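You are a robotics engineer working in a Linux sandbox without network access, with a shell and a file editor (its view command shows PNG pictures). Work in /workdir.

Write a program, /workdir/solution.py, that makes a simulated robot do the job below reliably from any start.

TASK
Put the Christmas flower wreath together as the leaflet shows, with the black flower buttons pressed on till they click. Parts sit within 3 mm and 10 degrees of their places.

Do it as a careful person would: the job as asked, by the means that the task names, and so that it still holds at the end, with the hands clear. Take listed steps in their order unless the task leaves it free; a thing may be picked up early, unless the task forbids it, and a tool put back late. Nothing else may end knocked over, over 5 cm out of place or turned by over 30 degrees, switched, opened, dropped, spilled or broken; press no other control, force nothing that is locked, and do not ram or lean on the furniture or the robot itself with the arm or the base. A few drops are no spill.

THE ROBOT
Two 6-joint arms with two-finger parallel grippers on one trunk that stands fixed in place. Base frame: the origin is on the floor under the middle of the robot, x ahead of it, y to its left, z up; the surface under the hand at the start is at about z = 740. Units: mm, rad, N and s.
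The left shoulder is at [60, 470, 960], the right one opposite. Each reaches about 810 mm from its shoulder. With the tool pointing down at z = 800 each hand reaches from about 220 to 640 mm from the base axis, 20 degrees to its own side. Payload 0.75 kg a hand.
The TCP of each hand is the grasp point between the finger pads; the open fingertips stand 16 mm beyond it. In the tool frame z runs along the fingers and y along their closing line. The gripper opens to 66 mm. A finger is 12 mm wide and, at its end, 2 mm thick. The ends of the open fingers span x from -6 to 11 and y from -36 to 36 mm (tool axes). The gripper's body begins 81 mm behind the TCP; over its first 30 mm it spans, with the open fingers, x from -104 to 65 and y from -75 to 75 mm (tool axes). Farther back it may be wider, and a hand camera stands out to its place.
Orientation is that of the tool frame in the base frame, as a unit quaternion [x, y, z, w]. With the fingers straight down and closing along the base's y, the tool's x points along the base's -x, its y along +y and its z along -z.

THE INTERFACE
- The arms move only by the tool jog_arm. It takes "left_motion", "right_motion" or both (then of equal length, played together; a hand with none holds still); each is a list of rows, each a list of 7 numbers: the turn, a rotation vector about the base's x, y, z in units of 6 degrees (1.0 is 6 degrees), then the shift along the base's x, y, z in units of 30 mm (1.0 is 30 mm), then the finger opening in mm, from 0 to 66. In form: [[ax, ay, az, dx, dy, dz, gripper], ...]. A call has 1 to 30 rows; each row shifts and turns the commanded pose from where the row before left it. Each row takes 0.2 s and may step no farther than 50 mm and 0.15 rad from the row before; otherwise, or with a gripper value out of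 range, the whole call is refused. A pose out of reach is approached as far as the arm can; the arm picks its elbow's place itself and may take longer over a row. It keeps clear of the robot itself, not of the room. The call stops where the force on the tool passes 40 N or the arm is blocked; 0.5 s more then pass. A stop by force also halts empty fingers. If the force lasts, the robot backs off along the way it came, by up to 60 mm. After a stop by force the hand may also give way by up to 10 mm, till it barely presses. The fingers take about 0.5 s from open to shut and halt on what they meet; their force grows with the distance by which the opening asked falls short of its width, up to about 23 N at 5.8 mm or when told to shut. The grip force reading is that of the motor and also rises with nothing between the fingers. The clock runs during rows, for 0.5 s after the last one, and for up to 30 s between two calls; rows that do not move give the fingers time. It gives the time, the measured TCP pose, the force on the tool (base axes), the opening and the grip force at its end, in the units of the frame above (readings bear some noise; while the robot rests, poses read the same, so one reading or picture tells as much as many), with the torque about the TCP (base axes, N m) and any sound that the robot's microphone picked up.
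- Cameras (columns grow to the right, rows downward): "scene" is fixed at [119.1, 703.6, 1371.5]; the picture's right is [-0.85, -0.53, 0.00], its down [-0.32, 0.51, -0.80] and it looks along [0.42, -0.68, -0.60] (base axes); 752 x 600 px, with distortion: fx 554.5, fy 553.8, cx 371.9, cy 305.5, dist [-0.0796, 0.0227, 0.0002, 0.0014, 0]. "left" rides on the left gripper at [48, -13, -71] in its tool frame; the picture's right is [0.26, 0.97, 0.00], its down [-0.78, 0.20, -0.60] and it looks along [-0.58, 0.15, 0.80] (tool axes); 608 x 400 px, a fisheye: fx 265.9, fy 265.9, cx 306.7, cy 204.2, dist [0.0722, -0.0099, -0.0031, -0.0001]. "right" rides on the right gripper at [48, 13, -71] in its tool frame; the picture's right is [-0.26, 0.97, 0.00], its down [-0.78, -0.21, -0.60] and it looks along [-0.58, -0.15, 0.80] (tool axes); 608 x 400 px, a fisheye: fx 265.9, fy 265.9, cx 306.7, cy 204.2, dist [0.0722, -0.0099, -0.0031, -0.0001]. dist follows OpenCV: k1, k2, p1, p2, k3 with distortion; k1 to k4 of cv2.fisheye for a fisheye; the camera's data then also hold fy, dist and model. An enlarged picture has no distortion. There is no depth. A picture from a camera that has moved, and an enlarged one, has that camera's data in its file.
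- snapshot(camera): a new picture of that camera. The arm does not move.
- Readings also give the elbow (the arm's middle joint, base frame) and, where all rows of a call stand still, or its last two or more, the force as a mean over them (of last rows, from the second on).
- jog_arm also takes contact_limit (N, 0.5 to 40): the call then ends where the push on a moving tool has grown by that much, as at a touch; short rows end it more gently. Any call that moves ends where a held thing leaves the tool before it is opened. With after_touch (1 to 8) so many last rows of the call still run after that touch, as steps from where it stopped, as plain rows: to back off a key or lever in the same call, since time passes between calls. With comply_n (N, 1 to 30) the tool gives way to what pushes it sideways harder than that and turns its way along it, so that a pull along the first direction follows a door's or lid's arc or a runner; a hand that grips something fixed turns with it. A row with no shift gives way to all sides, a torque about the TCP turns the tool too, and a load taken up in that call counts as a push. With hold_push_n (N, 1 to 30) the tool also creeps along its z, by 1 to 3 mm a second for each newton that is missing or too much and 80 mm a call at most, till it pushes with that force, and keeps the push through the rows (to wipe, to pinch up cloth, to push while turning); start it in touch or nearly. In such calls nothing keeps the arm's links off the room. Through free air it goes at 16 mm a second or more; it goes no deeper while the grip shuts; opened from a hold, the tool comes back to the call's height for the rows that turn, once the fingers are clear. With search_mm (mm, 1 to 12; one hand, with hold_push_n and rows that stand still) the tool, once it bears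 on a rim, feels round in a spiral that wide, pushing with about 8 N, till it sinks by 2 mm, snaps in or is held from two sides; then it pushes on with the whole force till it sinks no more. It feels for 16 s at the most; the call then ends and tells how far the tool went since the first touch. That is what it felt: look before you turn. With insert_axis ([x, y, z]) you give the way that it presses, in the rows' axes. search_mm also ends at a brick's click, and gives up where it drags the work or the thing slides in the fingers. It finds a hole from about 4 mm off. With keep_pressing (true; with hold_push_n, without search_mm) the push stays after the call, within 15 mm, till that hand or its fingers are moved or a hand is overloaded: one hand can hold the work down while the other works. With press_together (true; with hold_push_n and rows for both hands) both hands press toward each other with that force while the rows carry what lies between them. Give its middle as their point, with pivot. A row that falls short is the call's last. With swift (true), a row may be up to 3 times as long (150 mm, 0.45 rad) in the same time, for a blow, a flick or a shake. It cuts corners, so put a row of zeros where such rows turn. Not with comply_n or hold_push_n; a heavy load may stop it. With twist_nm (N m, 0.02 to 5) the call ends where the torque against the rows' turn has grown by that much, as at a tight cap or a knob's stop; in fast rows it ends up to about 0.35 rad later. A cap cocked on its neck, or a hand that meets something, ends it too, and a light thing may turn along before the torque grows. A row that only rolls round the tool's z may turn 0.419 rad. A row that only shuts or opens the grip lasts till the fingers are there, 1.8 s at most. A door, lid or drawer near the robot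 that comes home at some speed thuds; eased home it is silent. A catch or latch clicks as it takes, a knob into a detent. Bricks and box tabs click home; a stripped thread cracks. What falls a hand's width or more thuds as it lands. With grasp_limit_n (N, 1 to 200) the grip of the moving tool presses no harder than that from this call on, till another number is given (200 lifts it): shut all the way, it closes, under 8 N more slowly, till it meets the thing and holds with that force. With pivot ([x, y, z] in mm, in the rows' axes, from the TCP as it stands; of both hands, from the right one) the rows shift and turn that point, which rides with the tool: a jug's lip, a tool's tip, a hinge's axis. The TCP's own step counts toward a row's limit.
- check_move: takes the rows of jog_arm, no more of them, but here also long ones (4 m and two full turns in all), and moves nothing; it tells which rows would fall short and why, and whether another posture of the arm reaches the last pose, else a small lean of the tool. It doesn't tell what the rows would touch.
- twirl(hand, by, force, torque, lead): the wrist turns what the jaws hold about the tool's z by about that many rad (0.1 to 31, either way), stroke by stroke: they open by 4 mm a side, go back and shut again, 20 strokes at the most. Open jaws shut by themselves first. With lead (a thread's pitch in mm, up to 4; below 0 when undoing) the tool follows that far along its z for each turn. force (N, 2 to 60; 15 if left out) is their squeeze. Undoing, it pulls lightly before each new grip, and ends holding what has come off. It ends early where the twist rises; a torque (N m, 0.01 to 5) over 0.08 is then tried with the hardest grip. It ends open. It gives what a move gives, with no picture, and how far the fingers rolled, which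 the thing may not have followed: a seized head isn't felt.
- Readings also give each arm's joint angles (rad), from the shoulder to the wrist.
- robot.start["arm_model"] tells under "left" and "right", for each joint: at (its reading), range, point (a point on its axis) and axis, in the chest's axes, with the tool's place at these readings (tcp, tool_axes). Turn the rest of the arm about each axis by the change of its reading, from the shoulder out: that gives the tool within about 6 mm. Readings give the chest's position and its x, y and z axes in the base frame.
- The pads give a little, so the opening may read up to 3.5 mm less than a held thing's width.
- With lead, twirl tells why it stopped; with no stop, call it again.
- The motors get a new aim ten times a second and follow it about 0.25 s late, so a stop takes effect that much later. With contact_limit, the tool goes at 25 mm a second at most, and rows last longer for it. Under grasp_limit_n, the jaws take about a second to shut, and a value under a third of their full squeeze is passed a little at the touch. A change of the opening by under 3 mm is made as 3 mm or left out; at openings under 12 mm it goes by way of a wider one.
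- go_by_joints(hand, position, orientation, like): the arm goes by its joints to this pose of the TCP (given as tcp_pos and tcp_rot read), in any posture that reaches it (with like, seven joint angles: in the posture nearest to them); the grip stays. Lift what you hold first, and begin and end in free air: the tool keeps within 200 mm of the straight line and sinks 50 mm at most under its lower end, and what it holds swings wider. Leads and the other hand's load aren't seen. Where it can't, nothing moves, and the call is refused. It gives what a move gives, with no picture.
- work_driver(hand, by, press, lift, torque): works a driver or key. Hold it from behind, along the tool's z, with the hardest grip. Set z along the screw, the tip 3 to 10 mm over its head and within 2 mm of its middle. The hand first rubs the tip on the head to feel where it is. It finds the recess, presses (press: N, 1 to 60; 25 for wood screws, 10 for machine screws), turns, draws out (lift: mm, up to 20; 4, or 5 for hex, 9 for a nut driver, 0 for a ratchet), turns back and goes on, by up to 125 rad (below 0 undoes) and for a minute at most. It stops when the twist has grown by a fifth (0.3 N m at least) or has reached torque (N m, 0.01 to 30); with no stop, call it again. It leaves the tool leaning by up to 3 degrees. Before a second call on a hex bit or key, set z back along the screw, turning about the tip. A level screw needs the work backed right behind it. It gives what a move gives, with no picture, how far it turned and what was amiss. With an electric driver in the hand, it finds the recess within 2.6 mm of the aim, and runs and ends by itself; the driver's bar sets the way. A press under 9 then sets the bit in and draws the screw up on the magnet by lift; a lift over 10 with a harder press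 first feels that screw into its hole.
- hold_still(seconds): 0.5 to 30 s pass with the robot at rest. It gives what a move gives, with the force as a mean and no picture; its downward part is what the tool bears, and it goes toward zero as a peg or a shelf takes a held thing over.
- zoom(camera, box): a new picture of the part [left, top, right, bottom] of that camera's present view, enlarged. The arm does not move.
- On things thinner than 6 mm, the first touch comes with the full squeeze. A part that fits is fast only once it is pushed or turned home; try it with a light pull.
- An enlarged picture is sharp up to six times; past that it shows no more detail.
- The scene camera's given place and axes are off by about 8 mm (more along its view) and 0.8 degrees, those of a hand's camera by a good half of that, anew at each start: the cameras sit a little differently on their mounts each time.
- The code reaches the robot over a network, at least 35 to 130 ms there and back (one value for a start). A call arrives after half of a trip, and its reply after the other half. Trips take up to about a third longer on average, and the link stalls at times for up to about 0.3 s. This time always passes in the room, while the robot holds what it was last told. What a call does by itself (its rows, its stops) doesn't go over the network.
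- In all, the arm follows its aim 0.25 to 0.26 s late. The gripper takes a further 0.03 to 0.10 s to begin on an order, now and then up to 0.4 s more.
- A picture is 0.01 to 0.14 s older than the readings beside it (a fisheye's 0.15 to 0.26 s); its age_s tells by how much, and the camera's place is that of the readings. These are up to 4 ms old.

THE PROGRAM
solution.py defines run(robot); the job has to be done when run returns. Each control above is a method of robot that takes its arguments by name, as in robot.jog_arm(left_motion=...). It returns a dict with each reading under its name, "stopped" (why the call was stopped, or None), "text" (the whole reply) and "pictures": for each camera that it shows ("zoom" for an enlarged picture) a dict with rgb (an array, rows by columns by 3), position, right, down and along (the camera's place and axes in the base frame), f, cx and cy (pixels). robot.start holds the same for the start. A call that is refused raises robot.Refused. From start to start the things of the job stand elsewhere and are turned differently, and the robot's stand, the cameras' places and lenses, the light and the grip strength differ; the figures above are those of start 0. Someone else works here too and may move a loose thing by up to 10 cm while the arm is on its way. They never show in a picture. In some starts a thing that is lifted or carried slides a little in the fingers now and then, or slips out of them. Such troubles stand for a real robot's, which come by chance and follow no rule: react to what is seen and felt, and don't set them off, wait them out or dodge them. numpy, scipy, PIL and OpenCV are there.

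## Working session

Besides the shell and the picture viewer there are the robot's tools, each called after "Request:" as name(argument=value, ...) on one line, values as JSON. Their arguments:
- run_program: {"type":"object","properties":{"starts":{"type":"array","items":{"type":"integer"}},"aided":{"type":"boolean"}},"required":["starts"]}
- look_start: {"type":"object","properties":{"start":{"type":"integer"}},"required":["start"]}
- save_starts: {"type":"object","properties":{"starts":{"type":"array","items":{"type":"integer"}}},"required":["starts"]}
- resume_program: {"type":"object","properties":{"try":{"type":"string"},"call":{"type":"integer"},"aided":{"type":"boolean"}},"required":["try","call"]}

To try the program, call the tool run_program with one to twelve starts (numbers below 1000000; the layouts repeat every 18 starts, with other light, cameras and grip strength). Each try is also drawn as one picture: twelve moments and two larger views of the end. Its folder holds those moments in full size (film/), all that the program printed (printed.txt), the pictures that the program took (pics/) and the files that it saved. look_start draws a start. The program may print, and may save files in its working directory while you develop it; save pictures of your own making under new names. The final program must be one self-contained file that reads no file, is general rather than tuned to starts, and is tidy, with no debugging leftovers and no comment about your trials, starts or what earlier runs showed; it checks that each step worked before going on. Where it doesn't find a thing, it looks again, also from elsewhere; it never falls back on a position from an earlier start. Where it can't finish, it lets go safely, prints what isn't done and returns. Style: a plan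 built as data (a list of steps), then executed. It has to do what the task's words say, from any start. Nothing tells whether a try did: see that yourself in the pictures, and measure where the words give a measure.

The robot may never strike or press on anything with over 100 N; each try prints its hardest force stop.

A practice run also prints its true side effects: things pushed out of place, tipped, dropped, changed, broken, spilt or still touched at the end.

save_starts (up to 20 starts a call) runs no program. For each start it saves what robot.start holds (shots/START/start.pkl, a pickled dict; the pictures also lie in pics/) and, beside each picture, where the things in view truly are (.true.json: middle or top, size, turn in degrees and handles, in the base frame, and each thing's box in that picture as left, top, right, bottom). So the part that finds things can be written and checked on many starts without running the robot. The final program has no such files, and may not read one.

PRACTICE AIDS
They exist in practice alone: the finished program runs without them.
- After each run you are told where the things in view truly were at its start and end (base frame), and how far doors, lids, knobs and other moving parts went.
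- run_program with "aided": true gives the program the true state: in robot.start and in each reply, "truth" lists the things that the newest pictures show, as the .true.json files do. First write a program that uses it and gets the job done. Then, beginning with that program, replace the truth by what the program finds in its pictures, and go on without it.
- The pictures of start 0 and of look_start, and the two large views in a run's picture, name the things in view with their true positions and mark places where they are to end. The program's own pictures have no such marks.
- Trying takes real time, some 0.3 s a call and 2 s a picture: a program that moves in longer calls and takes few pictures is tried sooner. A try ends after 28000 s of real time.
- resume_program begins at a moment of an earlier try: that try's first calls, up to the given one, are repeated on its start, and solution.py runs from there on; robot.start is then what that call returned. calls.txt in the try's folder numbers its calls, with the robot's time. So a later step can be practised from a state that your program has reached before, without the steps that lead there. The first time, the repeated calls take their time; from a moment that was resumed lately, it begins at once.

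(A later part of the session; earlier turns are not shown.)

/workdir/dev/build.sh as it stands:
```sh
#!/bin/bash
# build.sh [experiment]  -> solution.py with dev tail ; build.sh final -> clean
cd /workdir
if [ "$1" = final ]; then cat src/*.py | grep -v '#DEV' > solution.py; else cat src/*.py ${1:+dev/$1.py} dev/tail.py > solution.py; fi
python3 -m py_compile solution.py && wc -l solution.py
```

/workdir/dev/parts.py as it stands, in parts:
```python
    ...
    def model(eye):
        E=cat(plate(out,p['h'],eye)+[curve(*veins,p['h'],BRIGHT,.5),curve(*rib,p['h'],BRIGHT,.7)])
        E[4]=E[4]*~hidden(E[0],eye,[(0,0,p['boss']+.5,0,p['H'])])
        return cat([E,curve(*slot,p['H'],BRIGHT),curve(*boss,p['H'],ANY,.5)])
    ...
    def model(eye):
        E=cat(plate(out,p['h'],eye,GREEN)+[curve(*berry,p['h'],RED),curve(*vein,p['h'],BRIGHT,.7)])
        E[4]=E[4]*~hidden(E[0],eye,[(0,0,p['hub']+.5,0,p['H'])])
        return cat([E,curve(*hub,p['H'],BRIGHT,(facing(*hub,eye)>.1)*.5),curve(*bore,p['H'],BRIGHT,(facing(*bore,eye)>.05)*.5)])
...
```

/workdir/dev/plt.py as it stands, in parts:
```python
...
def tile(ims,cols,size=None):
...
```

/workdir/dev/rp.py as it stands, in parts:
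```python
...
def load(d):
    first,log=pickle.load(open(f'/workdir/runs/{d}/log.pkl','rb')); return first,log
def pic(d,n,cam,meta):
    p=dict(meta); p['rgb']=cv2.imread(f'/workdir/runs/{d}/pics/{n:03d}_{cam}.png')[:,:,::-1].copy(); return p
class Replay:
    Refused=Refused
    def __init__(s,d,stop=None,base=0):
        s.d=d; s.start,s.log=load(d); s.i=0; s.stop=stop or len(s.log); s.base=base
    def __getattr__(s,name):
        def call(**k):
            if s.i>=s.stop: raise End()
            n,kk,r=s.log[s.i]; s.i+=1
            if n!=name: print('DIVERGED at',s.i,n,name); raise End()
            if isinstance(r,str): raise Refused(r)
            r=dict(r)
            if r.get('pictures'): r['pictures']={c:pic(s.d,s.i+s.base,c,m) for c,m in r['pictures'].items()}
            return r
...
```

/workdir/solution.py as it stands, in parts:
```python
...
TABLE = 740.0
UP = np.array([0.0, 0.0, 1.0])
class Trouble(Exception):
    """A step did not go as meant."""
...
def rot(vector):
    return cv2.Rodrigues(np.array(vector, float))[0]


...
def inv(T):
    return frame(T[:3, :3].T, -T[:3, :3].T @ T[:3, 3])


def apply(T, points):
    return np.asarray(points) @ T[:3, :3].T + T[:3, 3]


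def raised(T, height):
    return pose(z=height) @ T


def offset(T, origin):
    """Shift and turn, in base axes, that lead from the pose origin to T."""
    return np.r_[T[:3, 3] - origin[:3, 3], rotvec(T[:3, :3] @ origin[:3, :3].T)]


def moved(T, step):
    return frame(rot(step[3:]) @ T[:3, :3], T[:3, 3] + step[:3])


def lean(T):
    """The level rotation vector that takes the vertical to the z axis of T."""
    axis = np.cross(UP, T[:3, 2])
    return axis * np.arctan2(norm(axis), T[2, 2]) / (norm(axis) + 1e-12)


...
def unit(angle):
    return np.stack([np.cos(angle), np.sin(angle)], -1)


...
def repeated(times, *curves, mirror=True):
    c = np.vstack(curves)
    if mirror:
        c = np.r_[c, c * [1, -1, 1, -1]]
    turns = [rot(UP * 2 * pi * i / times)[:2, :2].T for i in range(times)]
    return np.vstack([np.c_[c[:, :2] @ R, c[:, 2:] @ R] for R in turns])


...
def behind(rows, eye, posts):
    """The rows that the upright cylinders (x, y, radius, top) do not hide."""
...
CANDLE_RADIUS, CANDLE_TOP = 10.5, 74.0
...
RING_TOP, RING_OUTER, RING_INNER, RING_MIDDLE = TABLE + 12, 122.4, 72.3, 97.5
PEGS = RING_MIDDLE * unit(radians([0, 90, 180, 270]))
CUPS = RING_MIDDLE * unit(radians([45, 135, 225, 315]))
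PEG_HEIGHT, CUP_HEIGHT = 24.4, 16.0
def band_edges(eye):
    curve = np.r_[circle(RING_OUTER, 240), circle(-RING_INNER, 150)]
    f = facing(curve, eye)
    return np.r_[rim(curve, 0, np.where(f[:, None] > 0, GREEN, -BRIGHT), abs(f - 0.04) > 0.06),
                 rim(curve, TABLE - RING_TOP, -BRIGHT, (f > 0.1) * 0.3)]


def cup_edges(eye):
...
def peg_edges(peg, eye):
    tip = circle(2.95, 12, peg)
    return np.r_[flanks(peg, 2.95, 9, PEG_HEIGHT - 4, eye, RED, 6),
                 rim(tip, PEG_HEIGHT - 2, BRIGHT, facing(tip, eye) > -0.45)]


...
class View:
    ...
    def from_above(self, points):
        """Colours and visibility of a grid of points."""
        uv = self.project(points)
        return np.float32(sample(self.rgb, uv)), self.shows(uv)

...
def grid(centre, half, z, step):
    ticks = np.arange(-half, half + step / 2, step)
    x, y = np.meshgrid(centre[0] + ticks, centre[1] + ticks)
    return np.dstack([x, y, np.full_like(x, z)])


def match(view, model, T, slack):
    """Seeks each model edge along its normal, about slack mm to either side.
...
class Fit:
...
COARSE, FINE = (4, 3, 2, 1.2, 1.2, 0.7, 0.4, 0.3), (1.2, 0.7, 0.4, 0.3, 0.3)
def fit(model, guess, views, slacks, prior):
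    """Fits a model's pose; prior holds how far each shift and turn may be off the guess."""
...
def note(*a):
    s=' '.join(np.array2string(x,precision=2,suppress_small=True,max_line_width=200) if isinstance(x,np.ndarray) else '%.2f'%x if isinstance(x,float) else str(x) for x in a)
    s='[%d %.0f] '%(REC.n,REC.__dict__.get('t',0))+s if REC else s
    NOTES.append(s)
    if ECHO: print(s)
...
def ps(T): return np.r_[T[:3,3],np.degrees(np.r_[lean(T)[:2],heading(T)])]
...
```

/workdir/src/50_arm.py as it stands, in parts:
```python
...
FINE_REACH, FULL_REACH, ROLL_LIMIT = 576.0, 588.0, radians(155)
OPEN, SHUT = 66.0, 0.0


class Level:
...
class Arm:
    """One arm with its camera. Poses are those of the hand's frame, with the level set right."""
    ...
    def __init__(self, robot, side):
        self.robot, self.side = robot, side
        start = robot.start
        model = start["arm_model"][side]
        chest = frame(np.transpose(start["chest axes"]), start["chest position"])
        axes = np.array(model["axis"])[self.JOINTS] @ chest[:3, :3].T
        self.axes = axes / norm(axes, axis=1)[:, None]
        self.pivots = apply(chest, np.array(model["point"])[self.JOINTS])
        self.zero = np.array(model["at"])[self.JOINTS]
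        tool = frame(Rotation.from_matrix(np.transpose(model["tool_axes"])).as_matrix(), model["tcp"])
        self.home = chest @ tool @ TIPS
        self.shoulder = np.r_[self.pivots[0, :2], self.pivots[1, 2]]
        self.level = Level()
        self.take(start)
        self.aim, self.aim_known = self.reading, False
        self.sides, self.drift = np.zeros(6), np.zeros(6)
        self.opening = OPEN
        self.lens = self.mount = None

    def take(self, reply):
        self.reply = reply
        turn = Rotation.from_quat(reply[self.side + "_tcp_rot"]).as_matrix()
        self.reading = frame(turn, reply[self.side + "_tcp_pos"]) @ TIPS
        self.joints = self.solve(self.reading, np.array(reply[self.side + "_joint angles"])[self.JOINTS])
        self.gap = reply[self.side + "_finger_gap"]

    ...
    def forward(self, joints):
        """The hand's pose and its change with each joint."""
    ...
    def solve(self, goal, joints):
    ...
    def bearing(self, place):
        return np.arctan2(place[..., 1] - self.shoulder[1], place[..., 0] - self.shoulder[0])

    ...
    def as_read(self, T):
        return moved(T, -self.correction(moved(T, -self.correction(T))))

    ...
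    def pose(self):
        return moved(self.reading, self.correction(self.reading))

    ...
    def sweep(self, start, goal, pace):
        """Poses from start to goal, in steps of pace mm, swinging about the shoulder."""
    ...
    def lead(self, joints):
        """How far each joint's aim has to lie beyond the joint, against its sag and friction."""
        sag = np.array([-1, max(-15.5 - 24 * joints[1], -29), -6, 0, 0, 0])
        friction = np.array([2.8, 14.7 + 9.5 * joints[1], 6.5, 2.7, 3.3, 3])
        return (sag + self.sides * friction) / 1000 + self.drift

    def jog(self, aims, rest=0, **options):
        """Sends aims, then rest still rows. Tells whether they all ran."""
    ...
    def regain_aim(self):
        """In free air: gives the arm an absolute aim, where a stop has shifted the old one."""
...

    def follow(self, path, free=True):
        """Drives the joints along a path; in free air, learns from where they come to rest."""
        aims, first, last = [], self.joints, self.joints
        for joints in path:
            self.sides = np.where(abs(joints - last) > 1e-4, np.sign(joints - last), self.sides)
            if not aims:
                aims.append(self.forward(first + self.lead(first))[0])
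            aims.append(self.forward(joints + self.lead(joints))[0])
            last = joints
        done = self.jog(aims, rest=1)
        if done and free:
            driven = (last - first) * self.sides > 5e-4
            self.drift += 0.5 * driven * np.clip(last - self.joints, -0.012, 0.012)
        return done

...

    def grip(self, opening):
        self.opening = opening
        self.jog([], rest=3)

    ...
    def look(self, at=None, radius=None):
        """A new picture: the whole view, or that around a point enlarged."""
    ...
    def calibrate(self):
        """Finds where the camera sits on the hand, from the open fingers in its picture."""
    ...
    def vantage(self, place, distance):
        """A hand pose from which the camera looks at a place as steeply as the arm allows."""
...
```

```bash
cd /workdir; python3 - <<'E'
s=open('src/50_arm.py').read()
a=s.index("    def follow(self, path"); b=s.index("    def grip(self")
s=s[:a]+'''    def trace(self, readings):
        """Drives the hand through read poses, one a row, leading each joint the way it turns."""
        aims, last = [], self.joints
        for T in readings:
            joints = self.solve(T, last)
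            self.sides = np.where(abs(joints - last) > 3e-4, np.sign(joints - last), self.sides)
            aims.append(self.forward(joints + self.lead(joints))[0])
            last = joints
        return self.jog(aims, rest=1)

    def move(self, *goals, pace=25):
        stops = [self.reading, *map(self.as_read, goals)]
        return self.trace([T for a, b in zip(stops, stops[1:]) for T in self.sweep(a, b, pace)])

    def land(self, goal, tolerance, point=(0, 0, 0)):
        """Comes straight down on a pose until a point of the hand is within the tolerance.

        The joints stick and jump on small corrections, so each try is a new, eased descent in
        which the hand also rights itself and all joints keep sliding.
        """
        at = pose(*point)
        wanted = self.as_read(goal) @ at
        radial = np.kron(np.eye(2), rot(UP * self.bearing(wanted[:3, 3])))
        for _ in range(5):
            aim = moved(wanted, -radial @ self.miss)
            descent = [moved(aim, radial @ RUN_UP * k) @ inv(at) for k in (1, 1, 0.72, 0.46, 0.25, 0.1, 0.02, 0)]
            if not self.trace(self.sweep(self.reading, descent[0], 20) + descent[1:]):
                raise Trouble("the hand was stopped on its way down")
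            error = offset(self.reading @ at, wanted)
            self.miss += 0.65 * radial.T @ error
            note('land',(radial.T@error)*[1,1,1,1e3,1e3,1e3],self.miss*[1,1,1,1e3,1e3,1e3])  #DEV
            if norm(error[:2]) < tolerance and abs(error[2]) < 0.5 + tolerance and norm(error[3:]) < 0.025:
                return

'''+s[b:]
s=s.replace("self.sides, self.drift = np.zeros(6), np.zeros(6)","self.sides, self.miss = np.zeros(6), np.zeros(6)")
s=s.replace(" / 1000 + self.drift"," / 1000")
s=s.replace("OPEN, SHUT = 66.0, 0.0\n","OPEN, SHUT = 66.0, 0.0\nRUN_UP = np.array([0, 0, 18, 0.03, -0.025, 0])             # outward, sideways, up, and the turns about these\n")
open('src/50_arm.py','w').write(s)
s=open('dev/rp.py').read()
s=s.replace('''def pic(d,n,cam,meta):
    p=dict(meta); p['rgb']=cv2.imread(f'/workdir/runs/{d}/pics/{n:03d}_{cam}.png')[:,:,::-1].copy(); return p
''','''def pic(f,meta):
    p=dict(meta); p['rgb']=cv2.imread(f)[:,:,::-1].copy(); return p
''').replace("s.base=base","""s.k=0
        n=sum(len(r.get('pictures') or ()) for _,_,r in s.log if not isinstance(r,str))
        s.files=sorted(glob.glob(f'/workdir/runs/{d}/pics/*.png'),key=lambda f:int(os.path.basename(f).split('_')[0]))[-n:]""").replace("{c:pic(s.d,s.i+s.base,c,m) for c,m in r['pictures'].items()}","{c:pic(s.files[s.k],m) for c,m in r['pictures'].items()}; s.k+=1")
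open('dev/rp.py','w').write(s)
E
cat > dev/x1.py <<'E'
def run(robot):
    arms={s:Arm(robot,s) for s in('left','right')}
    park=lambda a:pose(300,a.shoulder[1],985)
    for a in arms.values():
        a.regain_aim(); a.move(park(a)); note('calib',a.calibrate(),a.mount[:3,3])
    for side,pts in(('left',[(440,350),(600,330),(560,130),(460,20),(330,150),(330,0)]),('right',[(430,-280),(460,0),(340,-130)])):
        a=arms[side]
        for p in pts:
            T=a.vantage(np.r_[p,TABLE],340)
            a.move(T); a.look()
        for r,yaw in((420,0.8),(545,-.5)):
            b=a.bearing(np.array([430.,0])); T=pose(*(a.shoulder[:2]+r*unit(b)),880,b+yaw)
            a.move(raised(T,20)); a.land(T,0.6); a.look(); a.land(T,0.6); note('--')
        a.move(raised(T,100),park(a))
E
dev/build.sh x1; python3 - <<'E'
from solution import *
import pickle
class R: start=pickle.load(open('shots/3/start.pkl','rb'))
a=Arm(R,'left')
for r in(350,450,560):
  T=pose(60+r,470,770); q=a.solve(T,a.joints)
  for u in([0,0,18,0,0,0],[0,0,18,.03,-.025,0],[0,0,18,.03,.025,0]): print(r,u,((q-a.solve(moved(T,np.array(u)),q))*1e3).round(0))
E
```

```text
767 solution.py
350 [0, 0, 18, 0, 0, 0] [ -0.  47.   7.  -0. -54.   0.]
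350 [0, 0, 18, 0.03, -0.025, 0] [-19.  59. -14.  47. -21. -54.]
350 [0, 0, 18, 0.03, 0.025, 0] [-18.  33.  29.  42. -89. -48.]
450 [0, 0, 18, 0, 0, 0] [ -0.  36.   7.  -0. -43.   0.]
450 [0, 0, 18, 0.03, -0.025, 0] [-14.  50. -20.  39.  -6. -38.]
450 [0, 0, 18, 0.03, 0.025, 0] [-14.  21.  34.  36. -81. -34.]
560 [0, 0, 18, 0, 0, 0] [ -0.  27.  10.  -0. -37.   0.]
560 [0, 0, 18, 0.03, -0.025, 0] [-12.  51. -38.  32.  11. -22.]
560 [0, 0, 18, 0.03, 0.025, 0] [-11.  -0.  62.  31. -87. -19.]
```

```bash
cd /workdir; sed -i 's/RUN_UP = np.array(\[0, 0, 18, 0.03, -0.025, 0\]) /RUN_UP = np.array([0, 0, 20, 0.03, 0.012, 0])  /' src/50_arm.py; dev/build.sh x1; python3 - <<'E'
import sys,glob,cv2; sys.path.insert(0,'/workdir/dev'); import plt
ims=[]
for n in list(range(18))+[22,25,28,43,46,777]:
    im=cv2.imread(f'/workdir/shots/{n}/pics/000_left.png'); cv2.putText(im,str(n),(5,40),0,1.4,(0,0,255),3); ims.append(im)
cv2.imwrite('/workdir/pics/a.png',plt.tile(ims,6,250))
E
```

```text
767 solution.py
```

View /workdir/pics/a.png

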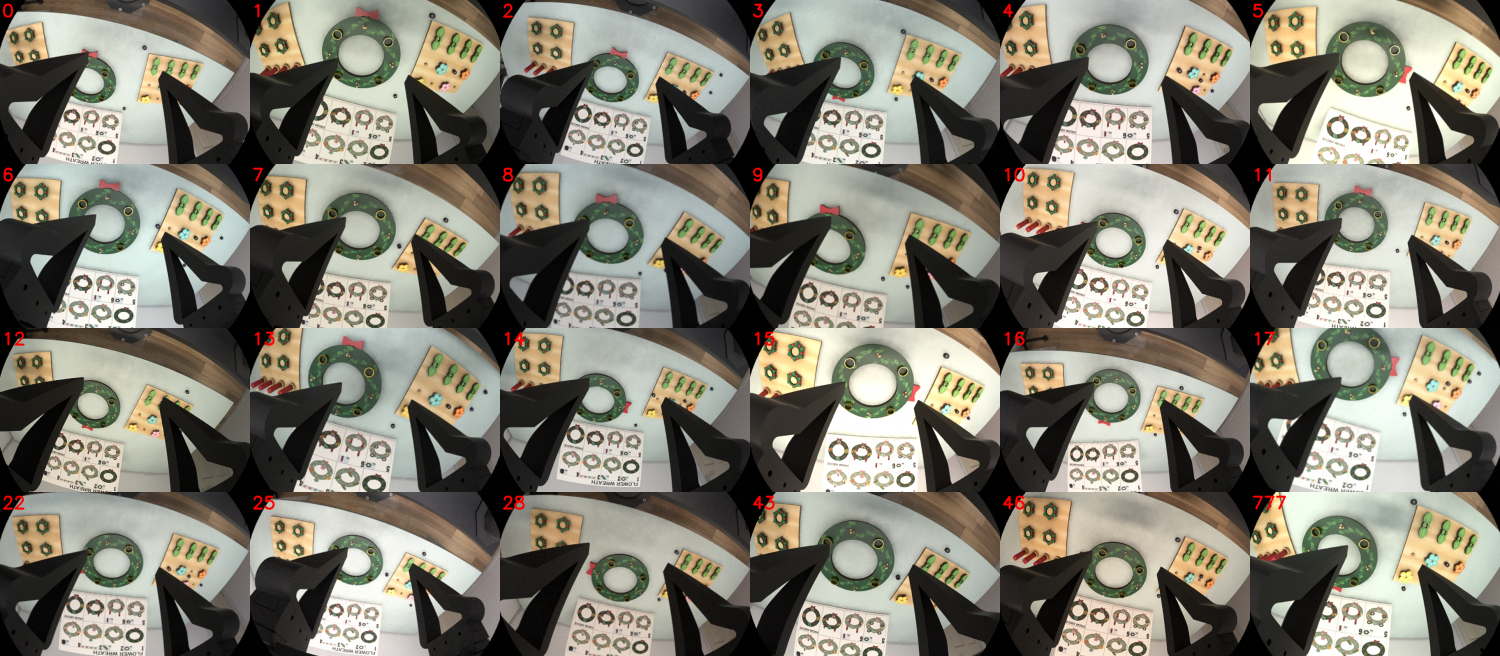

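Request:
run_program(starts=[0,5,9,12,15,28])

```text
start 0: the program ran to its end; ended at 119 s after 63 calls; force stops 0; side effects: none; picture: runs/013_start0/film.png
truly, at the start (base frame, mm): wreath ring middle [527.0, -50.0, 759.0], turned -88.0 degrees; wooden leaf pair middle [363.0, 386.0, 760.0], turned -171.0 degrees; pink wooden flower middle [541.0, 350.0, 760.0], turned 99.0 degrees; holly collar middle [369.0, -314.0, 761.0], turned 131.0 degrees; red battery candle middle [535.0, -248.0, 794.0], turned 101.0 degrees; wooden leaf pair middle [373.0, 323.0, 760.0], turned -171.0 degrees; orange wooden flower middle [455.0, 402.0, 760.0], turned 124.0 degrees; holly collar middle [388.0, -412.0, 761.0], turned 131.0 degrees; red battery candle middle [545.0, -303.0, 794.0], turned 101.0 degrees; wooden leaf pair middle [383.0, 260.0, 760.0], turned -171.0 degrees; teal wooden flower middle [475.0, 275.0, 760.0], turned 149.0 degrees; holly collar middle [458.0, -297.0, 761.0], turned 131.0 degrees; red battery candle middle [556.0, -358.0, 794.0], turned 101.0 degrees; wooden leaf pair middle [393.0, 196.0, 760.0], turned -171.0 degrees; yellow wooden flower middle [559.0, 222.0, 760.0], turned 174.0 degrees; holly collar middle [476.0, -395.0, 761.0], turned 131.0 degrees
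truly, at the end (base frame, mm): wreath ring middle [527.0, -50.0, 759.0], turned -88.0 degrees; wooden leaf pair middle [363.0, 386.0, 760.0], turned -171.0 degrees; holly collar middle [369.0, -314.0, 761.0], turned 131.0 degrees; red battery candle middle [535.0, -248.0, 794.0], turned 101.0 degrees; wooden leaf pair middle [373.0, 323.0, 760.0], turned -171.0 degrees; orange wooden flower middle [455.0, 402.0, 760.0], turned 124.0 degrees; holly collar middle [388.0, -412.0, 761.0], turned 131.0 degrees; red battery candle middle [545.0, -303.0, 794.0], turned 101.0 degrees; wooden leaf pair middle [383.0, 260.0, 760.0], turned -171.0 degrees; teal wooden flower middle [475.0, 275.0, 760.0], turned 149.0 degrees; holly collar middle [458.0, -297.0, 761.0], turned 131.0 degrees; red battery candle middle [556.0, -358.0, 794.0], turned 101.0 degrees; wooden leaf pair middle [393.0, 196.0, 760.0], turned -171.0 degrees; yellow wooden flower middle [559.0, 222.0, 760.0], turned 174.0 degrees; holly collar middle [476.0, -395.0, 761.0], turned 131.0 degrees; red battery candle middle [566.0, -413.0, 794.0], turned 101.0 degrees

start 5: the program ran to its end; ended at 102 s after 57 calls; force stops 0; side effects: none; picture: runs/013_start5/film.png
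truly, at the start (base frame, mm): wreath ring middle [427.0, 84.0, 759.0], turned 178.0 degrees; wooden leaf pair middle [329.0, 554.0, 760.0], turned 178.0 degrees; pink wooden flower middle [497.0, 486.0, 760.0], turned 88.0 degrees; holly collar middle [329.0, -155.0, 761.0], turned 124.0 degrees; red battery candle middle [501.0, -110.0, 794.0], turned 94.0 degrees; wooden leaf pair middle [327.0, 490.0, 760.0], turned 178.0 degrees; orange wooden flower middle [423.0, 552.0, 760.0], turned 113.0 degrees; holly collar middle [336.0, -255.0, 761.0], turned 124.0 degrees; red battery candle middle [505.0, -165.0, 794.0], turned 94.0 degrees; wooden leaf pair middle [325.0, 426.0, 760.0], turned 178.0 degrees; teal wooden flower middle [418.0, 424.0, 760.0], turned 138.0 degrees; holly collar middle [419.0, -149.0, 761.0], turned 124.0 degrees; red battery candle middle [509.0, -221.0, 794.0], turned 94.0 degrees; wooden leaf pair middle [323.0, 362.0, 760.0], turned 178.0 degrees; yellow wooden flower middle [491.0, 357.0, 760.0], turned 163.0 degrees; holly collar middle [426.0, -249.0, 761.0], turned 124.0 degrees
truly, at the end (base frame, mm): wreath ring middle [427.0, 84.0, 759.0], turned 178.0 degrees; wooden leaf pair middle [329.0, 554.0, 760.0], turned 178.0 degrees; pink wooden flower middle [497.0, 486.0, 760.0], turned 88.0 degrees; holly collar middle [329.0, -155.0, 761.0], turned 124.0 degrees; red battery candle middle [501.0, -110.0, 794.0], turned 94.0 degrees; wooden leaf pair middle [327.0, 490.0, 760.0], turned 178.0 degrees; orange wooden flower middle [423.0, 552.0, 760.0], turned 113.0 degrees; holly collar middle [336.0, -255.0, 761.0], turned 124.0 degrees; red battery candle middle [505.0, -165.0, 794.0], turned 94.0 degrees; wooden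 leaf pair middle [325.0, 426.0, 760.0], turned 178.0 degrees; teal wooden flower middle [418.0, 424.0, 760.0], turned 138.0 degrees; holly collar middle [419.0, -149.0, 761.0], turned 124.0 degrees; red battery candle middle [509.0, -221.0, 794.0], turned 94.0 degrees; wooden leaf pair middle [323.0, 362.0, 760.0], turned 178.0 degrees; yellow wooden flower middle [491.0, 357.0, 760.0], turned 163.0 degrees; holly collar middle [426.0, -249.0, 761.0], turned 124.0 degrees

start 9: the program ran to its end; ended at 112 s after 61 calls; force stops 0; side effects: none; picture: runs/013_start9/film.png
truly, at the start (base frame, mm): wreath ring middle [528.0, -56.0, 759.0], turned -83.0 degrees; wooden leaf pair middle [367.0, 381.0, 760.0], turned -173.0 degrees; pink wooden flower middle [543.0, 339.0, 760.0], turned 97.0 degrees; holly collar middle [386.0, -290.0, 761.0], turned 117.0 degrees; red battery candle middle [562.0, -263.0, 794.0], turned 87.0 degrees; wooden leaf pair middle [374.0, 318.0, 760.0], turned -173.0 degrees; orange wooden flower middle [460.0, 393.0, 760.0], turned 122.0 degrees; holly collar middle [381.0, -389.0, 761.0], turned 117.0 degrees; red battery candle middle [559.0, -319.0, 794.0], turned 87.0 degrees; wooden leaf pair middle [382.0, 254.0, 760.0], turned -173.0 degrees; teal wooden flower middle [474.0, 266.0, 760.0], turned 147.0 degrees; holly collar middle [475.0, -294.0, 761.0], turned 117.0 degrees; red battery candle middle [557.0, -375.0, 794.0], turned 87.0 degrees; wooden leaf pair middle [389.0, 191.0, 760.0], turned -173.0 degrees; yellow wooden flower middle [556.0, 210.0, 760.0], turned 172.0 degrees; holly collar middle [471.0, -393.0, 761.0], turned 117.0 degrees
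truly, at the end (base frame, mm): wreath ring middle [528.0, -56.0, 759.0], turned -83.0 degrees; wooden leaf pair middle [367.0, 381.0, 760.0], turned -173.0 degrees; pink wooden flower middle [543.0, 339.0, 760.0], turned 97.0 degrees; holly collar middle [386.0, -290.0, 761.0], turned 117.0 degrees; red battery candle middle [562.0, -263.0, 794.0], turned 87.0 degrees; wooden leaf pair middle [374.0, 318.0, 760.0], turned -173.0 degrees; orange wooden flower middle [460.0, 393.0, 760.0], turned 122.0 degrees; holly collar middle [381.0, -389.0, 761.0], turned 117.0 degrees; red battery candle middle [559.0, -319.0, 794.0], turned 87.0 degrees; wooden leaf pair middle [382.0, 254.0, 760.0], turned -173.0 degrees; teal wooden flower middle [474.0, 266.0, 760.0], turned 147.0 degrees; holly collar middle [475.0, -294.0, 761.0], turned 117.0 degrees; red battery candle middle [557.0, -375.0, 794.0], turned 87.0 degrees; wooden leaf pair middle [389.0, 191.0, 760.0], turned -173.0 degrees; yellow wooden flower middle [556.0, 210.0, 760.0], turned 172.0 degrees; holly collar middle [471.0, -393.0, 761.0], turned 117.0 degrees

start 12: the program ran to its end; ended at 105 s after 59 calls; force stops 0; side effects: none; picture: runs/013_start12/film.png
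truly, at the start (base frame, mm): wreath ring middle [540.0, -39.0, 759.0], turned 84.0 degrees; wooden leaf pair middle [432.0, 373.0, 760.0], turned 175.0 degrees; pink wooden flower middle [595.0, 295.0, 760.0], turned 85.0 degrees; holly collar middle [373.0, -304.0, 761.0], turned 127.0 degrees; red battery candle middle [543.0, -250.0, 794.0], turned 97.0 degrees; wooden leaf pair middle [426.0, 309.0, 760.0], turned 175.0 degrees; orange wooden flower middle [525.0, 365.0, 760.0], turned 110.0 degrees; holly collar middle [384.0, -403.0, 761.0], turned 127.0 degrees; red battery candle middle [549.0, -306.0, 794.0], turned 97.0 degrees; wooden leaf pair middle [420.0, 245.0, 760.0], turned 175.0 degrees; teal wooden flower middle [512.0, 238.0, 760.0], turned 135.0 degrees; holly collar middle [462.0, -294.0, 761.0], turned 127.0 degrees; red battery candle middle [556.0, -361.0, 794.0], turned 97.0 degrees; wooden leaf pair middle [414.0, 182.0, 760.0], turned 175.0 degrees; yellow wooden flower middle [581.0, 166.0, 760.0], turned 160.0 degrees; holly collar middle [474.0, -393.0, 761.0], turned 127.0 degrees
truly, at the end (base frame, mm): wreath ring middle [540.0, -39.0, 759.0], turned 84.0 degrees; wooden leaf pair middle [432.0, 373.0, 760.0], turned 175.0 degrees; pink wooden flower middle [595.0, 295.0, 760.0], turned 85.0 degrees; holly collar middle [373.0, -304.0, 761.0], turned 127.0 degrees; red battery candle middle [543.0, -250.0, 794.0], turned 97.0 degrees; wooden leaf pair middle [426.0, 309.0, 760.0], turned 175.0 degrees; orange wooden flower middle [525.0, 365.0, 760.0], turned 110.0 degrees; holly collar middle [384.0, -403.0, 761.0], turned 127.0 degrees; red battery candle middle [549.0, -306.0, 794.0], turned 97.0 degrees; wooden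 leaf pair middle [420.0, 245.0, 760.0], turned 175.0 degrees; teal wooden flower middle [512.0, 238.0, 760.0], turned 135.0 degrees; holly collar middle [462.0, -294.0, 761.0], turned 127.0 degrees; red battery candle middle [556.0, -361.0, 794.0], turned 97.0 degrees; wooden leaf pair middle [414.0, 182.0, 760.0], turned 175.0 degrees; yellow wooden flower middle [581.0, 166.0, 760.0], turned 160.0 degrees; holly collar middle [474.0, -393.0, 761.0], turned 127.0 degrees

start 15: the program ran to its end; ended at 94 s after 53 calls; force stops 0; side effects: none; picture: runs/013_start15/film.png
truly, at the start (base frame, mm): wreath ring middle [438.0, 117.0, 759.0], turned -177.0 degrees; wooden leaf pair middle [358.0, 517.0, 760.0], turned -178.0 degrees; pink wooden flower middle [530.0, 461.0, 760.0], turned 92.0 degrees; holly collar middle [358.0, -123.0, 761.0], turned 109.0 degrees; red battery candle middle [537.0, -122.0, 794.0], turned 79.0 degrees; wooden leaf pair middle [361.0, 453.0, 760.0], turned -178.0 degrees; orange wooden flower middle [451.0, 522.0, 760.0], turned 117.0 degrees; holly collar middle [340.0, -221.0, 761.0], turned 109.0 degrees; red battery candle middle [526.0, -177.0, 794.0], turned 79.0 degrees; wooden leaf pair middle [363.0, 389.0, 760.0], turned -178.0 degrees; teal wooden flower middle [456.0, 394.0, 760.0], turned 142.0 degrees; holly collar middle [447.0, -140.0, 761.0], turned 109.0 degrees; red battery candle middle [516.0, -232.0, 794.0], turned 79.0 degrees; wooden leaf pair middle [365.0, 325.0, 760.0], turned -178.0 degrees; yellow wooden flower middle [534.0, 332.0, 760.0], turned 167.0 degrees; holly collar middle [428.0, -238.0, 761.0], turned 109.0 degrees
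truly, at the end (base frame, mm): wreath ring middle [438.0, 117.0, 759.0], turned -177.0 degrees; pink wooden flower middle [530.0, 461.0, 760.0], turned 92.0 degrees; holly collar middle [358.0, -123.0, 761.0], turned 109.0 degrees; red battery candle middle [537.0, -122.0, 794.0], turned 79.0 degrees; wooden leaf pair middle [361.0, 453.0, 760.0], turned -178.0 degrees; holly collar middle [340.0, -221.0, 761.0], turned 109.0 degrees; red battery candle middle [526.0, -177.0, 794.0], turned 79.0 degrees; wooden leaf pair middle [363.0, 389.0, 760.0], turned -178.0 degrees; teal wooden flower middle [456.0, 394.0, 760.0], turned 142.0 degrees; holly collar middle [447.0, -140.0, 761.0], turned 109.0 degrees; red battery candle middle [516.0, -232.0, 794.0], turned 79.0 degrees; wooden leaf pair middle [365.0, 325.0, 760.0], turned -178.0 degrees; yellow wooden flower middle [534.0, 332.0, 760.0], turned 167.0 degrees; holly collar middle [428.0, -238.0, 761.0], turned 109.0 degrees; red battery candle middle [505.0, -287.0, 794.0], turned 79.0 degrees; flower button middle [455.0, 457.0, 763.0], turned 92.0 degrees

start 28: the program ran to its end; ended at 126 s after 66 calls; force stops 0; side effects: none; picture: runs/013_start28/film.png
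truly, at the start (base frame, mm): wreath ring middle [512.0, 94.0, 759.0], turned -12.0 degrees; wooden leaf pair middle [350.0, 526.0, 760.0], turned -180.0 degrees; pink wooden flower middle [520.0, 464.0, 760.0], turned 90.0 degrees; holly collar middle [329.0, -144.0, 761.0], turned 118.0 degrees; red battery candle middle [506.0, -117.0, 794.0], turned 88.0 degrees; wooden leaf pair middle [350.0, 462.0, 760.0], turned -180.0 degrees; orange wooden flower middle [443.0, 528.0, 760.0], turned 115.0 degrees; holly collar middle [325.0, -244.0, 761.0], turned 118.0 degrees; red battery candle middle [503.0, -173.0, 794.0], turned 88.0 degrees; wooden leaf pair middle [350.0, 398.0, 760.0], turned -180.0 degrees; teal wooden flower middle [443.0, 399.0, 760.0], turned 140.0 degrees; holly collar middle [419.0, -148.0, 761.0], turned 118.0 degrees; red battery candle middle [501.0, -229.0, 794.0], turned 88.0 degrees; wooden leaf pair middle [350.0, 334.0, 760.0], turned -180.0 degrees; yellow wooden flower middle [518.0, 335.0, 760.0], turned 165.0 degrees; holly collar middle [415.0, -248.0, 761.0], turned 118.0 degrees
truly, at the end (base frame, mm): wreath ring middle [512.0, 94.0, 759.0], turned -12.0 degrees; wooden leaf pair middle [350.0, 526.0, 760.0], turned -180.0 degrees; pink wooden flower middle [520.0, 464.0, 760.0], turned 90.0 degrees; holly collar middle [329.0, -144.0, 761.0], turned 118.0 degrees; red battery candle middle [506.0, -117.0, 794.0], turned 88.0 degrees; wooden leaf pair middle [350.0, 462.0, 760.0], turned -180.0 degrees; orange wooden flower middle [443.0, 528.0, 760.0], turned 115.0 degrees; holly collar middle [325.0, -244.0, 761.0], turned 118.0 degrees; red battery candle middle [503.0, -173.0, 794.0], turned 88.0 degrees; wooden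 leaf pair middle [350.0, 398.0, 760.0], turned -180.0 degrees; teal wooden flower middle [443.0, 399.0, 760.0], turned 140.0 degrees; holly collar middle [419.0, -148.0, 761.0], turned 118.0 degrees; red battery candle middle [501.0, -229.0, 794.0], turned 88.0 degrees; wooden leaf pair middle [350.0, 334.0, 760.0], turned -180.0 degrees; yellow wooden flower middle [518.0, 335.0, 760.0], turned 165.0 degrees; holly collar middle [415.0, -248.0, 761.0], turned 118.0 degrees
```

```bash
cd /workdir; grep -h calib runs/013_*/notes.txt; cat runs/013_start5/notes.txt runs/013_start9/notes.txt | grep -v calib | sed 's/  */ /g' | cut -d']' -f1,2 | cut -c1-70
```

```text
[4 6] calib 0.99 [-41.87 -11.39  83.56]
[8 11] calib 0.95 [-38.77   8.37  80.  ]
[4 6] calib 0.98 [-37.67  -8.79  77.98]
[8 11] calib 0.94 [-45.67  13.81  91.34]
[4 6] calib 0.99 [-41.78 -17.64  83.71]
[8 12] calib 0.95 [-50.1    6.54  95.85]
[4 6] calib 0.99 [-37.93 -13.5   78.48]
[8 11] calib 0.85 [-43.13  14.11  88.24]
[4 6] calib 0.99 [-41.8  -11.59  82.83]
[8 11] calib 0.89 [-41.88  13.18  81.32]
[4 6] calib 0.99 [-40.69  -5.93  79.71]
[8 10] calib 0.95 [-44.21  17.46  87.25]
[22 27] land [-0.39 1.23 1.19 2.82 0.19 -2.21
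[23 30] land [ 0.79 0.04 0.09 0.19 -2.82 -2.21
[24 32] land [ 0.04 -0.34 -0.59 -0.19 2.82 1.78
[26 35] land [ 0.38 -0.07 0.57 1.88 -6.96 -0.21
[26 35] --
[28 40] land [-0.67 0.08 1.02 1.16 4.32 1.52
[29 42] land [ 0.42 -0.1 -1.1 0. 0. 1.52
[30 45] land [-0.64 0.64 -2. -4.72 3.12 -2.83
[31 47] land [ 0.25 0.98 1.6 2.36 -1.56 1.52
[32 50] land [-0.89 -0.39 -1.11 -3.92 -0.8 -0.01
[34 52] land [ 0.03 -0.79 3.99 0.4 -1.96 1.52
[35 55] land [ 0.57 -0.45 -0.91 3.16 -5.48 -4.12
[36 57] land [-0.71 0.14 0.22 -3.16 5.48 4.33
[37 60] land [-0.2 -0.49 -1.29 1.56 2.36 -1.3 
[38 62] land [ 0.45 0.3 -1.19 1.96 0.4 -1.3 
[38 62] --
[47 79] land [ 0.43 -0.48 1.09 -0.1 -2. -1.81
[48 82] land [-0.36 -0.21 -0.32 1.79 -4.1 -1.81
[50 84] land [-0.09 -0.36 0.8 4.2 3.79 -1.81
[50 84] --
[52 89] land [ 0.09 0.44 -1. -1.53 1.29 -3.57
[54 92] land [-0.38 -0.93 0.21 1.29 1.53 6.63
[55 94] land [-0.17 0.5 -1.2 0. 0. -3.57
[56 97] land [-0.32 -0.01 0.5 -1.53 1.29 -3.57
[56 97] --
[57 102] cpu 0.77
[22 28] land [ 0.73 0.61 -0.2 1.32 1.5 -0.12
[23 30] land [ 0.41 0.9 0.39 0.19 -2.82 1.87
[24 32] land [-0.39 -0.17 0.8 1.32 1.5 1.87
[26 35] land [ 0.48 0.55 -0.4 0. 0. 1.87
[27 38] land [-0.17 -0.01 0.78 1.69 -4.14 3.87
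[27 38] --
[29 43] land [-0.27 0.54 2.19 0.4 -1.96 1.61
[30 45] land [ 0.13 -0.99 -0.89 -2.76 3.52 -8.38
[31 48] land [ 0.45 0.77 2.19 0.8 -3.92 1.61
[32 50] land [-0.72 -0.21 -1.78 5.88 1.2 1.61
[33 52] land [-0.88 0.15 -1.69 -2.76 3.52 -2.74
[35 55] land [-0.38 0.1 -0.1 0. 0. -1.21
[35 55] --
[44 72] land [ 0.79 -1.1 1.5 -2.1 -1.89 1.36
[45 75] land [ 0.29 -0.41 0.39 1.89 -2.1 1.36
[47 77] land [ 1.13 0.67 0.21 0.1 2. -1.46
[48 80] land [-0.32 -0.15 0.19 -0.1 -2. -1.46
[48 80] --
[50 85] land [-0.65 -0.04 0.11 -0.24 2.82 0.7 
[51 87] land [ 0.63 0.97 0.89 4.58 -3.87 0.7 
[52 90] land [-0.31 -0.73 2.09 -1.29 -1.53 0.7 
[53 92] land [-0.5 -0.15 -2.79 1.29 1.53 -3.21
[54 94] land [ 0.2 0.29 1.88 -2.58 -3.05 -5.17
[56 97] land [-0.56 0.56 -1.09 2.82 0.24 5.03
[57 99] land [-0.56 -0.45 -1.2 -7.4 3.64 0.7 
[58 102] land [-1.04 -0.46 -1.39 1.29 1.53 0.7 
[59 104] land [ 0.09 -0.02 2.31 5.64 0.47 -1.25
[60 107] land [ 0.28 0.17 1.17 -3.87 -4.58 0.7 
[60 107] --
[61 112] cpu 0.74
```

```bash
cd /workdir; sed -i 's/RUN_UP = np.array(\[0, 0, 20, 0.03, 0.012, 0\])/RUN_UP = np.array([0, 0, 28, 0.03, 0.010, 0])/; s/self.miss += 0.65/self.miss += 0.4/' src/50_arm.py
cat > src/40_find.py <<'E'

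# ---------------------------------------------------------------- finding things

def outline_cue(view, model, points, yaws, blur):
    """For each point of a level grid: how well a flat model fits there, and at which yaw."""
    image, seen = view.from_above(points)
    step = points[0, 1, 0] - points[0, 0, 0]
    image = cv2.GaussianBlur(image, (0, 0), 0.8)
    slope = (cv2.Sobel(image, -1, 1, 0) + 1j * cv2.Sobel(image, -1, 0, 1)) / 8
    field = (slope ** 2).sum(2) / ((abs(slope) ** 2).sum(2) + 5 ** 2) * ndimage.binary_erosion(seen, iterations=2)
    field = [cv2.GaussianBlur(np.float32(part), (0, 0), blur) for part in (field.real, field.imag)]
    rows = model(np.array([0, 0, 1e4]))
    rows = rows[rows[:, 12] > 0]
    half = int(norm(rows[:, :2], axis=1).max() / step) + 2
    scores = []
    for yaw in yaws:
        place = (rows[:, 0] + 1j * rows[:, 1]) * np.exp(1j * yaw) / step + half * (1 + 1j)
        template = np.zeros((2 * half + 1,) * 2, complex)
        np.add.at(template, (np.round(place.imag).astype(int), np.round(place.real).astype(int)),
                  ((rows[:, 6] + 1j * rows[:, 7]) * np.exp(1j * yaw)) ** 2 / len(rows))
        scores.append(sum(cv2.filter2D(f, -1, np.float32(t), borderType=cv2.BORDER_CONSTANT)
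                          for f, t in zip(field, (template.real, template.imag))))
    return np.max(scores, 0), np.asarray(yaws)[np.argmax(scores, 0)]


def flat_cue(kind, view, points):
    yaws = np.arange(0, 2 * pi / kind.symmetry - 0.01, radians(7.5))
    return outline_cue(view, kind.edges, points + UP * (kind.height - 2), yaws, 0.8)


def dark_cue(kind, view, points):
    """Dark spots of a button's size on a light ground."""
    image, seen = view.from_above(points + UP * 7)
    light, step = image.max(2) * seen + 200.0 * ~seen, points[0, 1, 0] - points[0, 0, 0]
    spot = cv2.GaussianBlur(light, (0, 0), 3.5 / step)
    size = int(15 / step) * 2 + 1
    ground = cv2.morphologyEx(spot, cv2.MORPH_CLOSE, cv2.getStructuringElement(cv2.MORPH_ELLIPSE, (size, size)))
    return (1 - spot / (ground + 10)) * 0.6 - 0.1, np.zeros_like(light)


def redness(colour):
    return (colour[..., 0] - colour[..., 1]) / (colour[..., 0] + colour[..., 1] + 10)


def red_cue(kind, view, points):
    """Places where an upright post would be red from foot to top."""
    layers = [view.from_above(points + UP * z) for z in np.linspace(8, CANDLE_TOP - 2, 5)]
    red = np.mean([(redness(image) > 0.3) & seen for image, seen in layers], 0)
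    score = cv2.GaussianBlur(red ** 2, (0, 0), 5 / (points[0, 1, 0] - points[0, 0, 0]))
    return score - 0.25, np.zeros_like(score)


def peaks(score, spacing, least, count):
    top = np.argwhere((score == ndimage.maximum_filter(score, int(spacing))) & (score > least))
    return sorted(map(tuple, top), key=lambda at: -score[at])[:count]


def petal_colour(view, T):
    spots = repeated(5, [(21.5, 2, 0, 0), (19, 5, 0, 0), (18.5, 3, 0, 0)])
    red, green, blue = view.colour(apply(T, np.c_[spots[:, :2], np.full(len(spots), 8)]))
    if green > red and blue > red:
        return "teal"
    warmth = (green - blue) / (red - blue + 1e-6)
    note('colour',red,green,blue,warmth)  #DEV
    return "pink" if warmth < 0.1 else "orange" if warmth < 0.6 else "yellow"


@dataclass(frozen=True, eq=False)
class Kind:
    name: str
    edges: Callable
    cue: Callable
    symmetry: int           # 0: round
    radius: float
    height: float
    rests: tuple            # heights of its underside where it may lie, the usual one first


LEAF = Kind("leaf pair", leaf_edges, flat_cue, 2, 38.5, 8, (756, 740))
FLOWER = Kind("flower", flower_edges, flat_cue, 5, 25, 8, (756, 740))
BUTTON = Kind("button", button_edges, dark_cue, 0, 8.5, 15, (740, 748, 756))
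COLLAR = Kind("collar", collar_edges, flat_cue, 6, 29.5, 10, (756, 740))
CANDLE = Kind("candle", candle_edges, red_cue, 0, 10.5, 93, (748, 740))


@dataclass(eq=False)
class Part:
    kind: Kind
    T: np.ndarray
    quality: float
    colour: str = None


def find_parts(view, kind, centre, half, z, count=6):
    """The parts of a kind that a view shows around a place, best first."""
    step = max(0.8, 1.1 * norm(np.r_[centre[:2], z] - view.T[:3, 3]) / 266)
    points = grid(centre, half + kind.radius, z, step)
    score, yaws = kind.cue(kind, view, points)
    parts = []
    for at in peaks(score, 20 / step, 0.13, count):
        spin = 0.2 if kind.symmetry else 1e-3
        found = fit(kind.edges, pose(*points[at], yaws[at]), [view], (3 * step, 2 * step, step, step, 0.5),
                    (8, 8, 8, 0.02, 0.02, spin))
        colour = petal_colour(view, found.T) if kind is FLOWER else None
        parts.append(Part(kind, found.T, found.quality, colour))
        parts[-1].dev = (score[at], found.support)  #DEV
    return sorted(parts, key=lambda part: -part.quality)


def ring_edges(eye):
    posts = [(*cup, 15.3, CUP_HEIGHT + 1) for cup in CUPS] + [(*peg, 5, 26) for peg in PEGS]
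    return np.vstack([behind(band_edges(eye), eye, posts), cup_edges(eye)] + [peg_edges(peg, eye) for peg in PEGS])


def turn_ring(view, T, angles):
    """The ring's pose turned to where its cups fit best."""
    def support(angle):
        m = match(view, cup_edges, T @ pose(yaw=angle), 1.2)
        return (m[:, 7] * m[:, 8] * np.exp(-m[:, 3] ** 2)).sum()
    return T @ pose(yaw=max(angles, key=support))


def find_ring(view, centre, half):
    points = grid(centre, half + RING_OUTER, RING_TOP, 3.0)
    score, _ = outline_cue(view, band_edges, points, [0.0], 1.5)
    fits = [fit(band_edges, pose(*points[at]), [view], (10, 7, 5, 3, 2, 1.2, 0.8), (20, 20, 15, 0.08, 0.08, 1e-3))
            for at in peaks(score, 12, 0.02, 3)]
    band = max(fits, key=lambda f: f.support, default=None)
    if band is None:
        return Fit(np.eye(4))
    T = turn_ring(view, band.T, radians(np.arange(0, 90, 1.0)))
    return fit(ring_edges, T, [view], FINE, (3, 3, 3, 0.02, 0.02, 0.03))


def bow_redness(view, T):
    """How red it is beside each of the ring's pegs; nan where that is out of sight."""
    spots = np.array([(r, y, -4.0) for r in (130, 135, 140) for y in (-20, -14, 14, 20)])
    return np.array([redness(view.colour(apply(T @ pose(yaw=k * pi / 2), spots))) for k in range(4)])


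def bare_table(view, points):
    """Which points of a grid on the table the view shows, and which of them show no edge."""
    image, seen = view.from_above(points)
    image = np.log(cv2.GaussianBlur(image, (0, 0), 0.7) + 25)
    edge = norm(np.hypot(cv2.Sobel(image, -1, 1, 0), cv2.Sobel(image, -1, 0, 1)), axis=2) / 8
    ray = points - view.T[:3, 3]
    seen = ndimage.binary_erosion(seen, iterations=2) & (norm(ray[..., :2], axis=2) < -1.3 * ray[..., 2])
    return seen, edge

E
dev/build.sh x1; cat > dev/t1.py <<'E'
import sys; sys.path.insert(0,'/workdir/dev')
from rp import *
import plt,solution as S,time,re
from solution import *
def views(d):
    r=Replay(d); arms={s:Arm(r,s) for s in('left','right')}; V=[]
    while r.i<len(r.log):
        n,k,rep=r.log[r.i]
        if n=='snapshot':
            a=arms[k['camera']]
            if a.lens is None: a.grip=lambda o:None; a.calibrate()
            else: V.append((a,a.reading,a.look()))
        else:
            r.i+=1
            for a in arms.values(): a.take(rep)
    return V
if __name__=='__main__':
  for d in sys.argv[1:]:
    V=views(d); print(d); ims=[]
    for a,rd,v in V:
        t=time.time(); f=find_ring(v,(470,20),200); a.reading=rd
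        r=moved(np.eye(4),np.zeros(6)); tl=rot(-UP*a.bearing(rd[:3,3]))@-lean(f.T)
        print(' ',a.side[0],ps(rd)[[0,1,2,5]].round(),'q %.2f s %.0f'%(f.quality,f.support),ps(f.T).round(1),'tilt az',np.degrees(tl[:2]).round(2),bow_redness(v,f.T).round(1),'%.1fs'%(time.time()-t))
E
python3 dev/t1.py 013_start5 013_start12 013_start15 2>&1 | sed 's/  */ /g'
```

```text
916 solution.py
013_start5
Traceback (most recent call last):
 File "/workdir/dev/t1.py", line 21, in <module>
 t=time.time(); f=find_ring(v,(470,20),200); a.reading=rd
 ~~~~~~~~~^^^^^^^^^^^^^^^^
 File "/workdir/solution.py", line 585, in find_ring
 score, _ = outline_cue(view, band_edges, points, [0.0], 1.5)
 ~~~~~~~~~~~^^^^^^^^^^^^^^^^^^^^^^^^^^^^^^^^^^^^^^
 File "/workdir/solution.py", line 474, in outline_cue
 half = int(norm(rows[:, :2], axis=1).max() / step) + 2
 ~~~~~~~~~~~~~~~~~~~~~~~~~~~~~^^
ValueError: zero-size array to reduction operation maximum which has no identity
```

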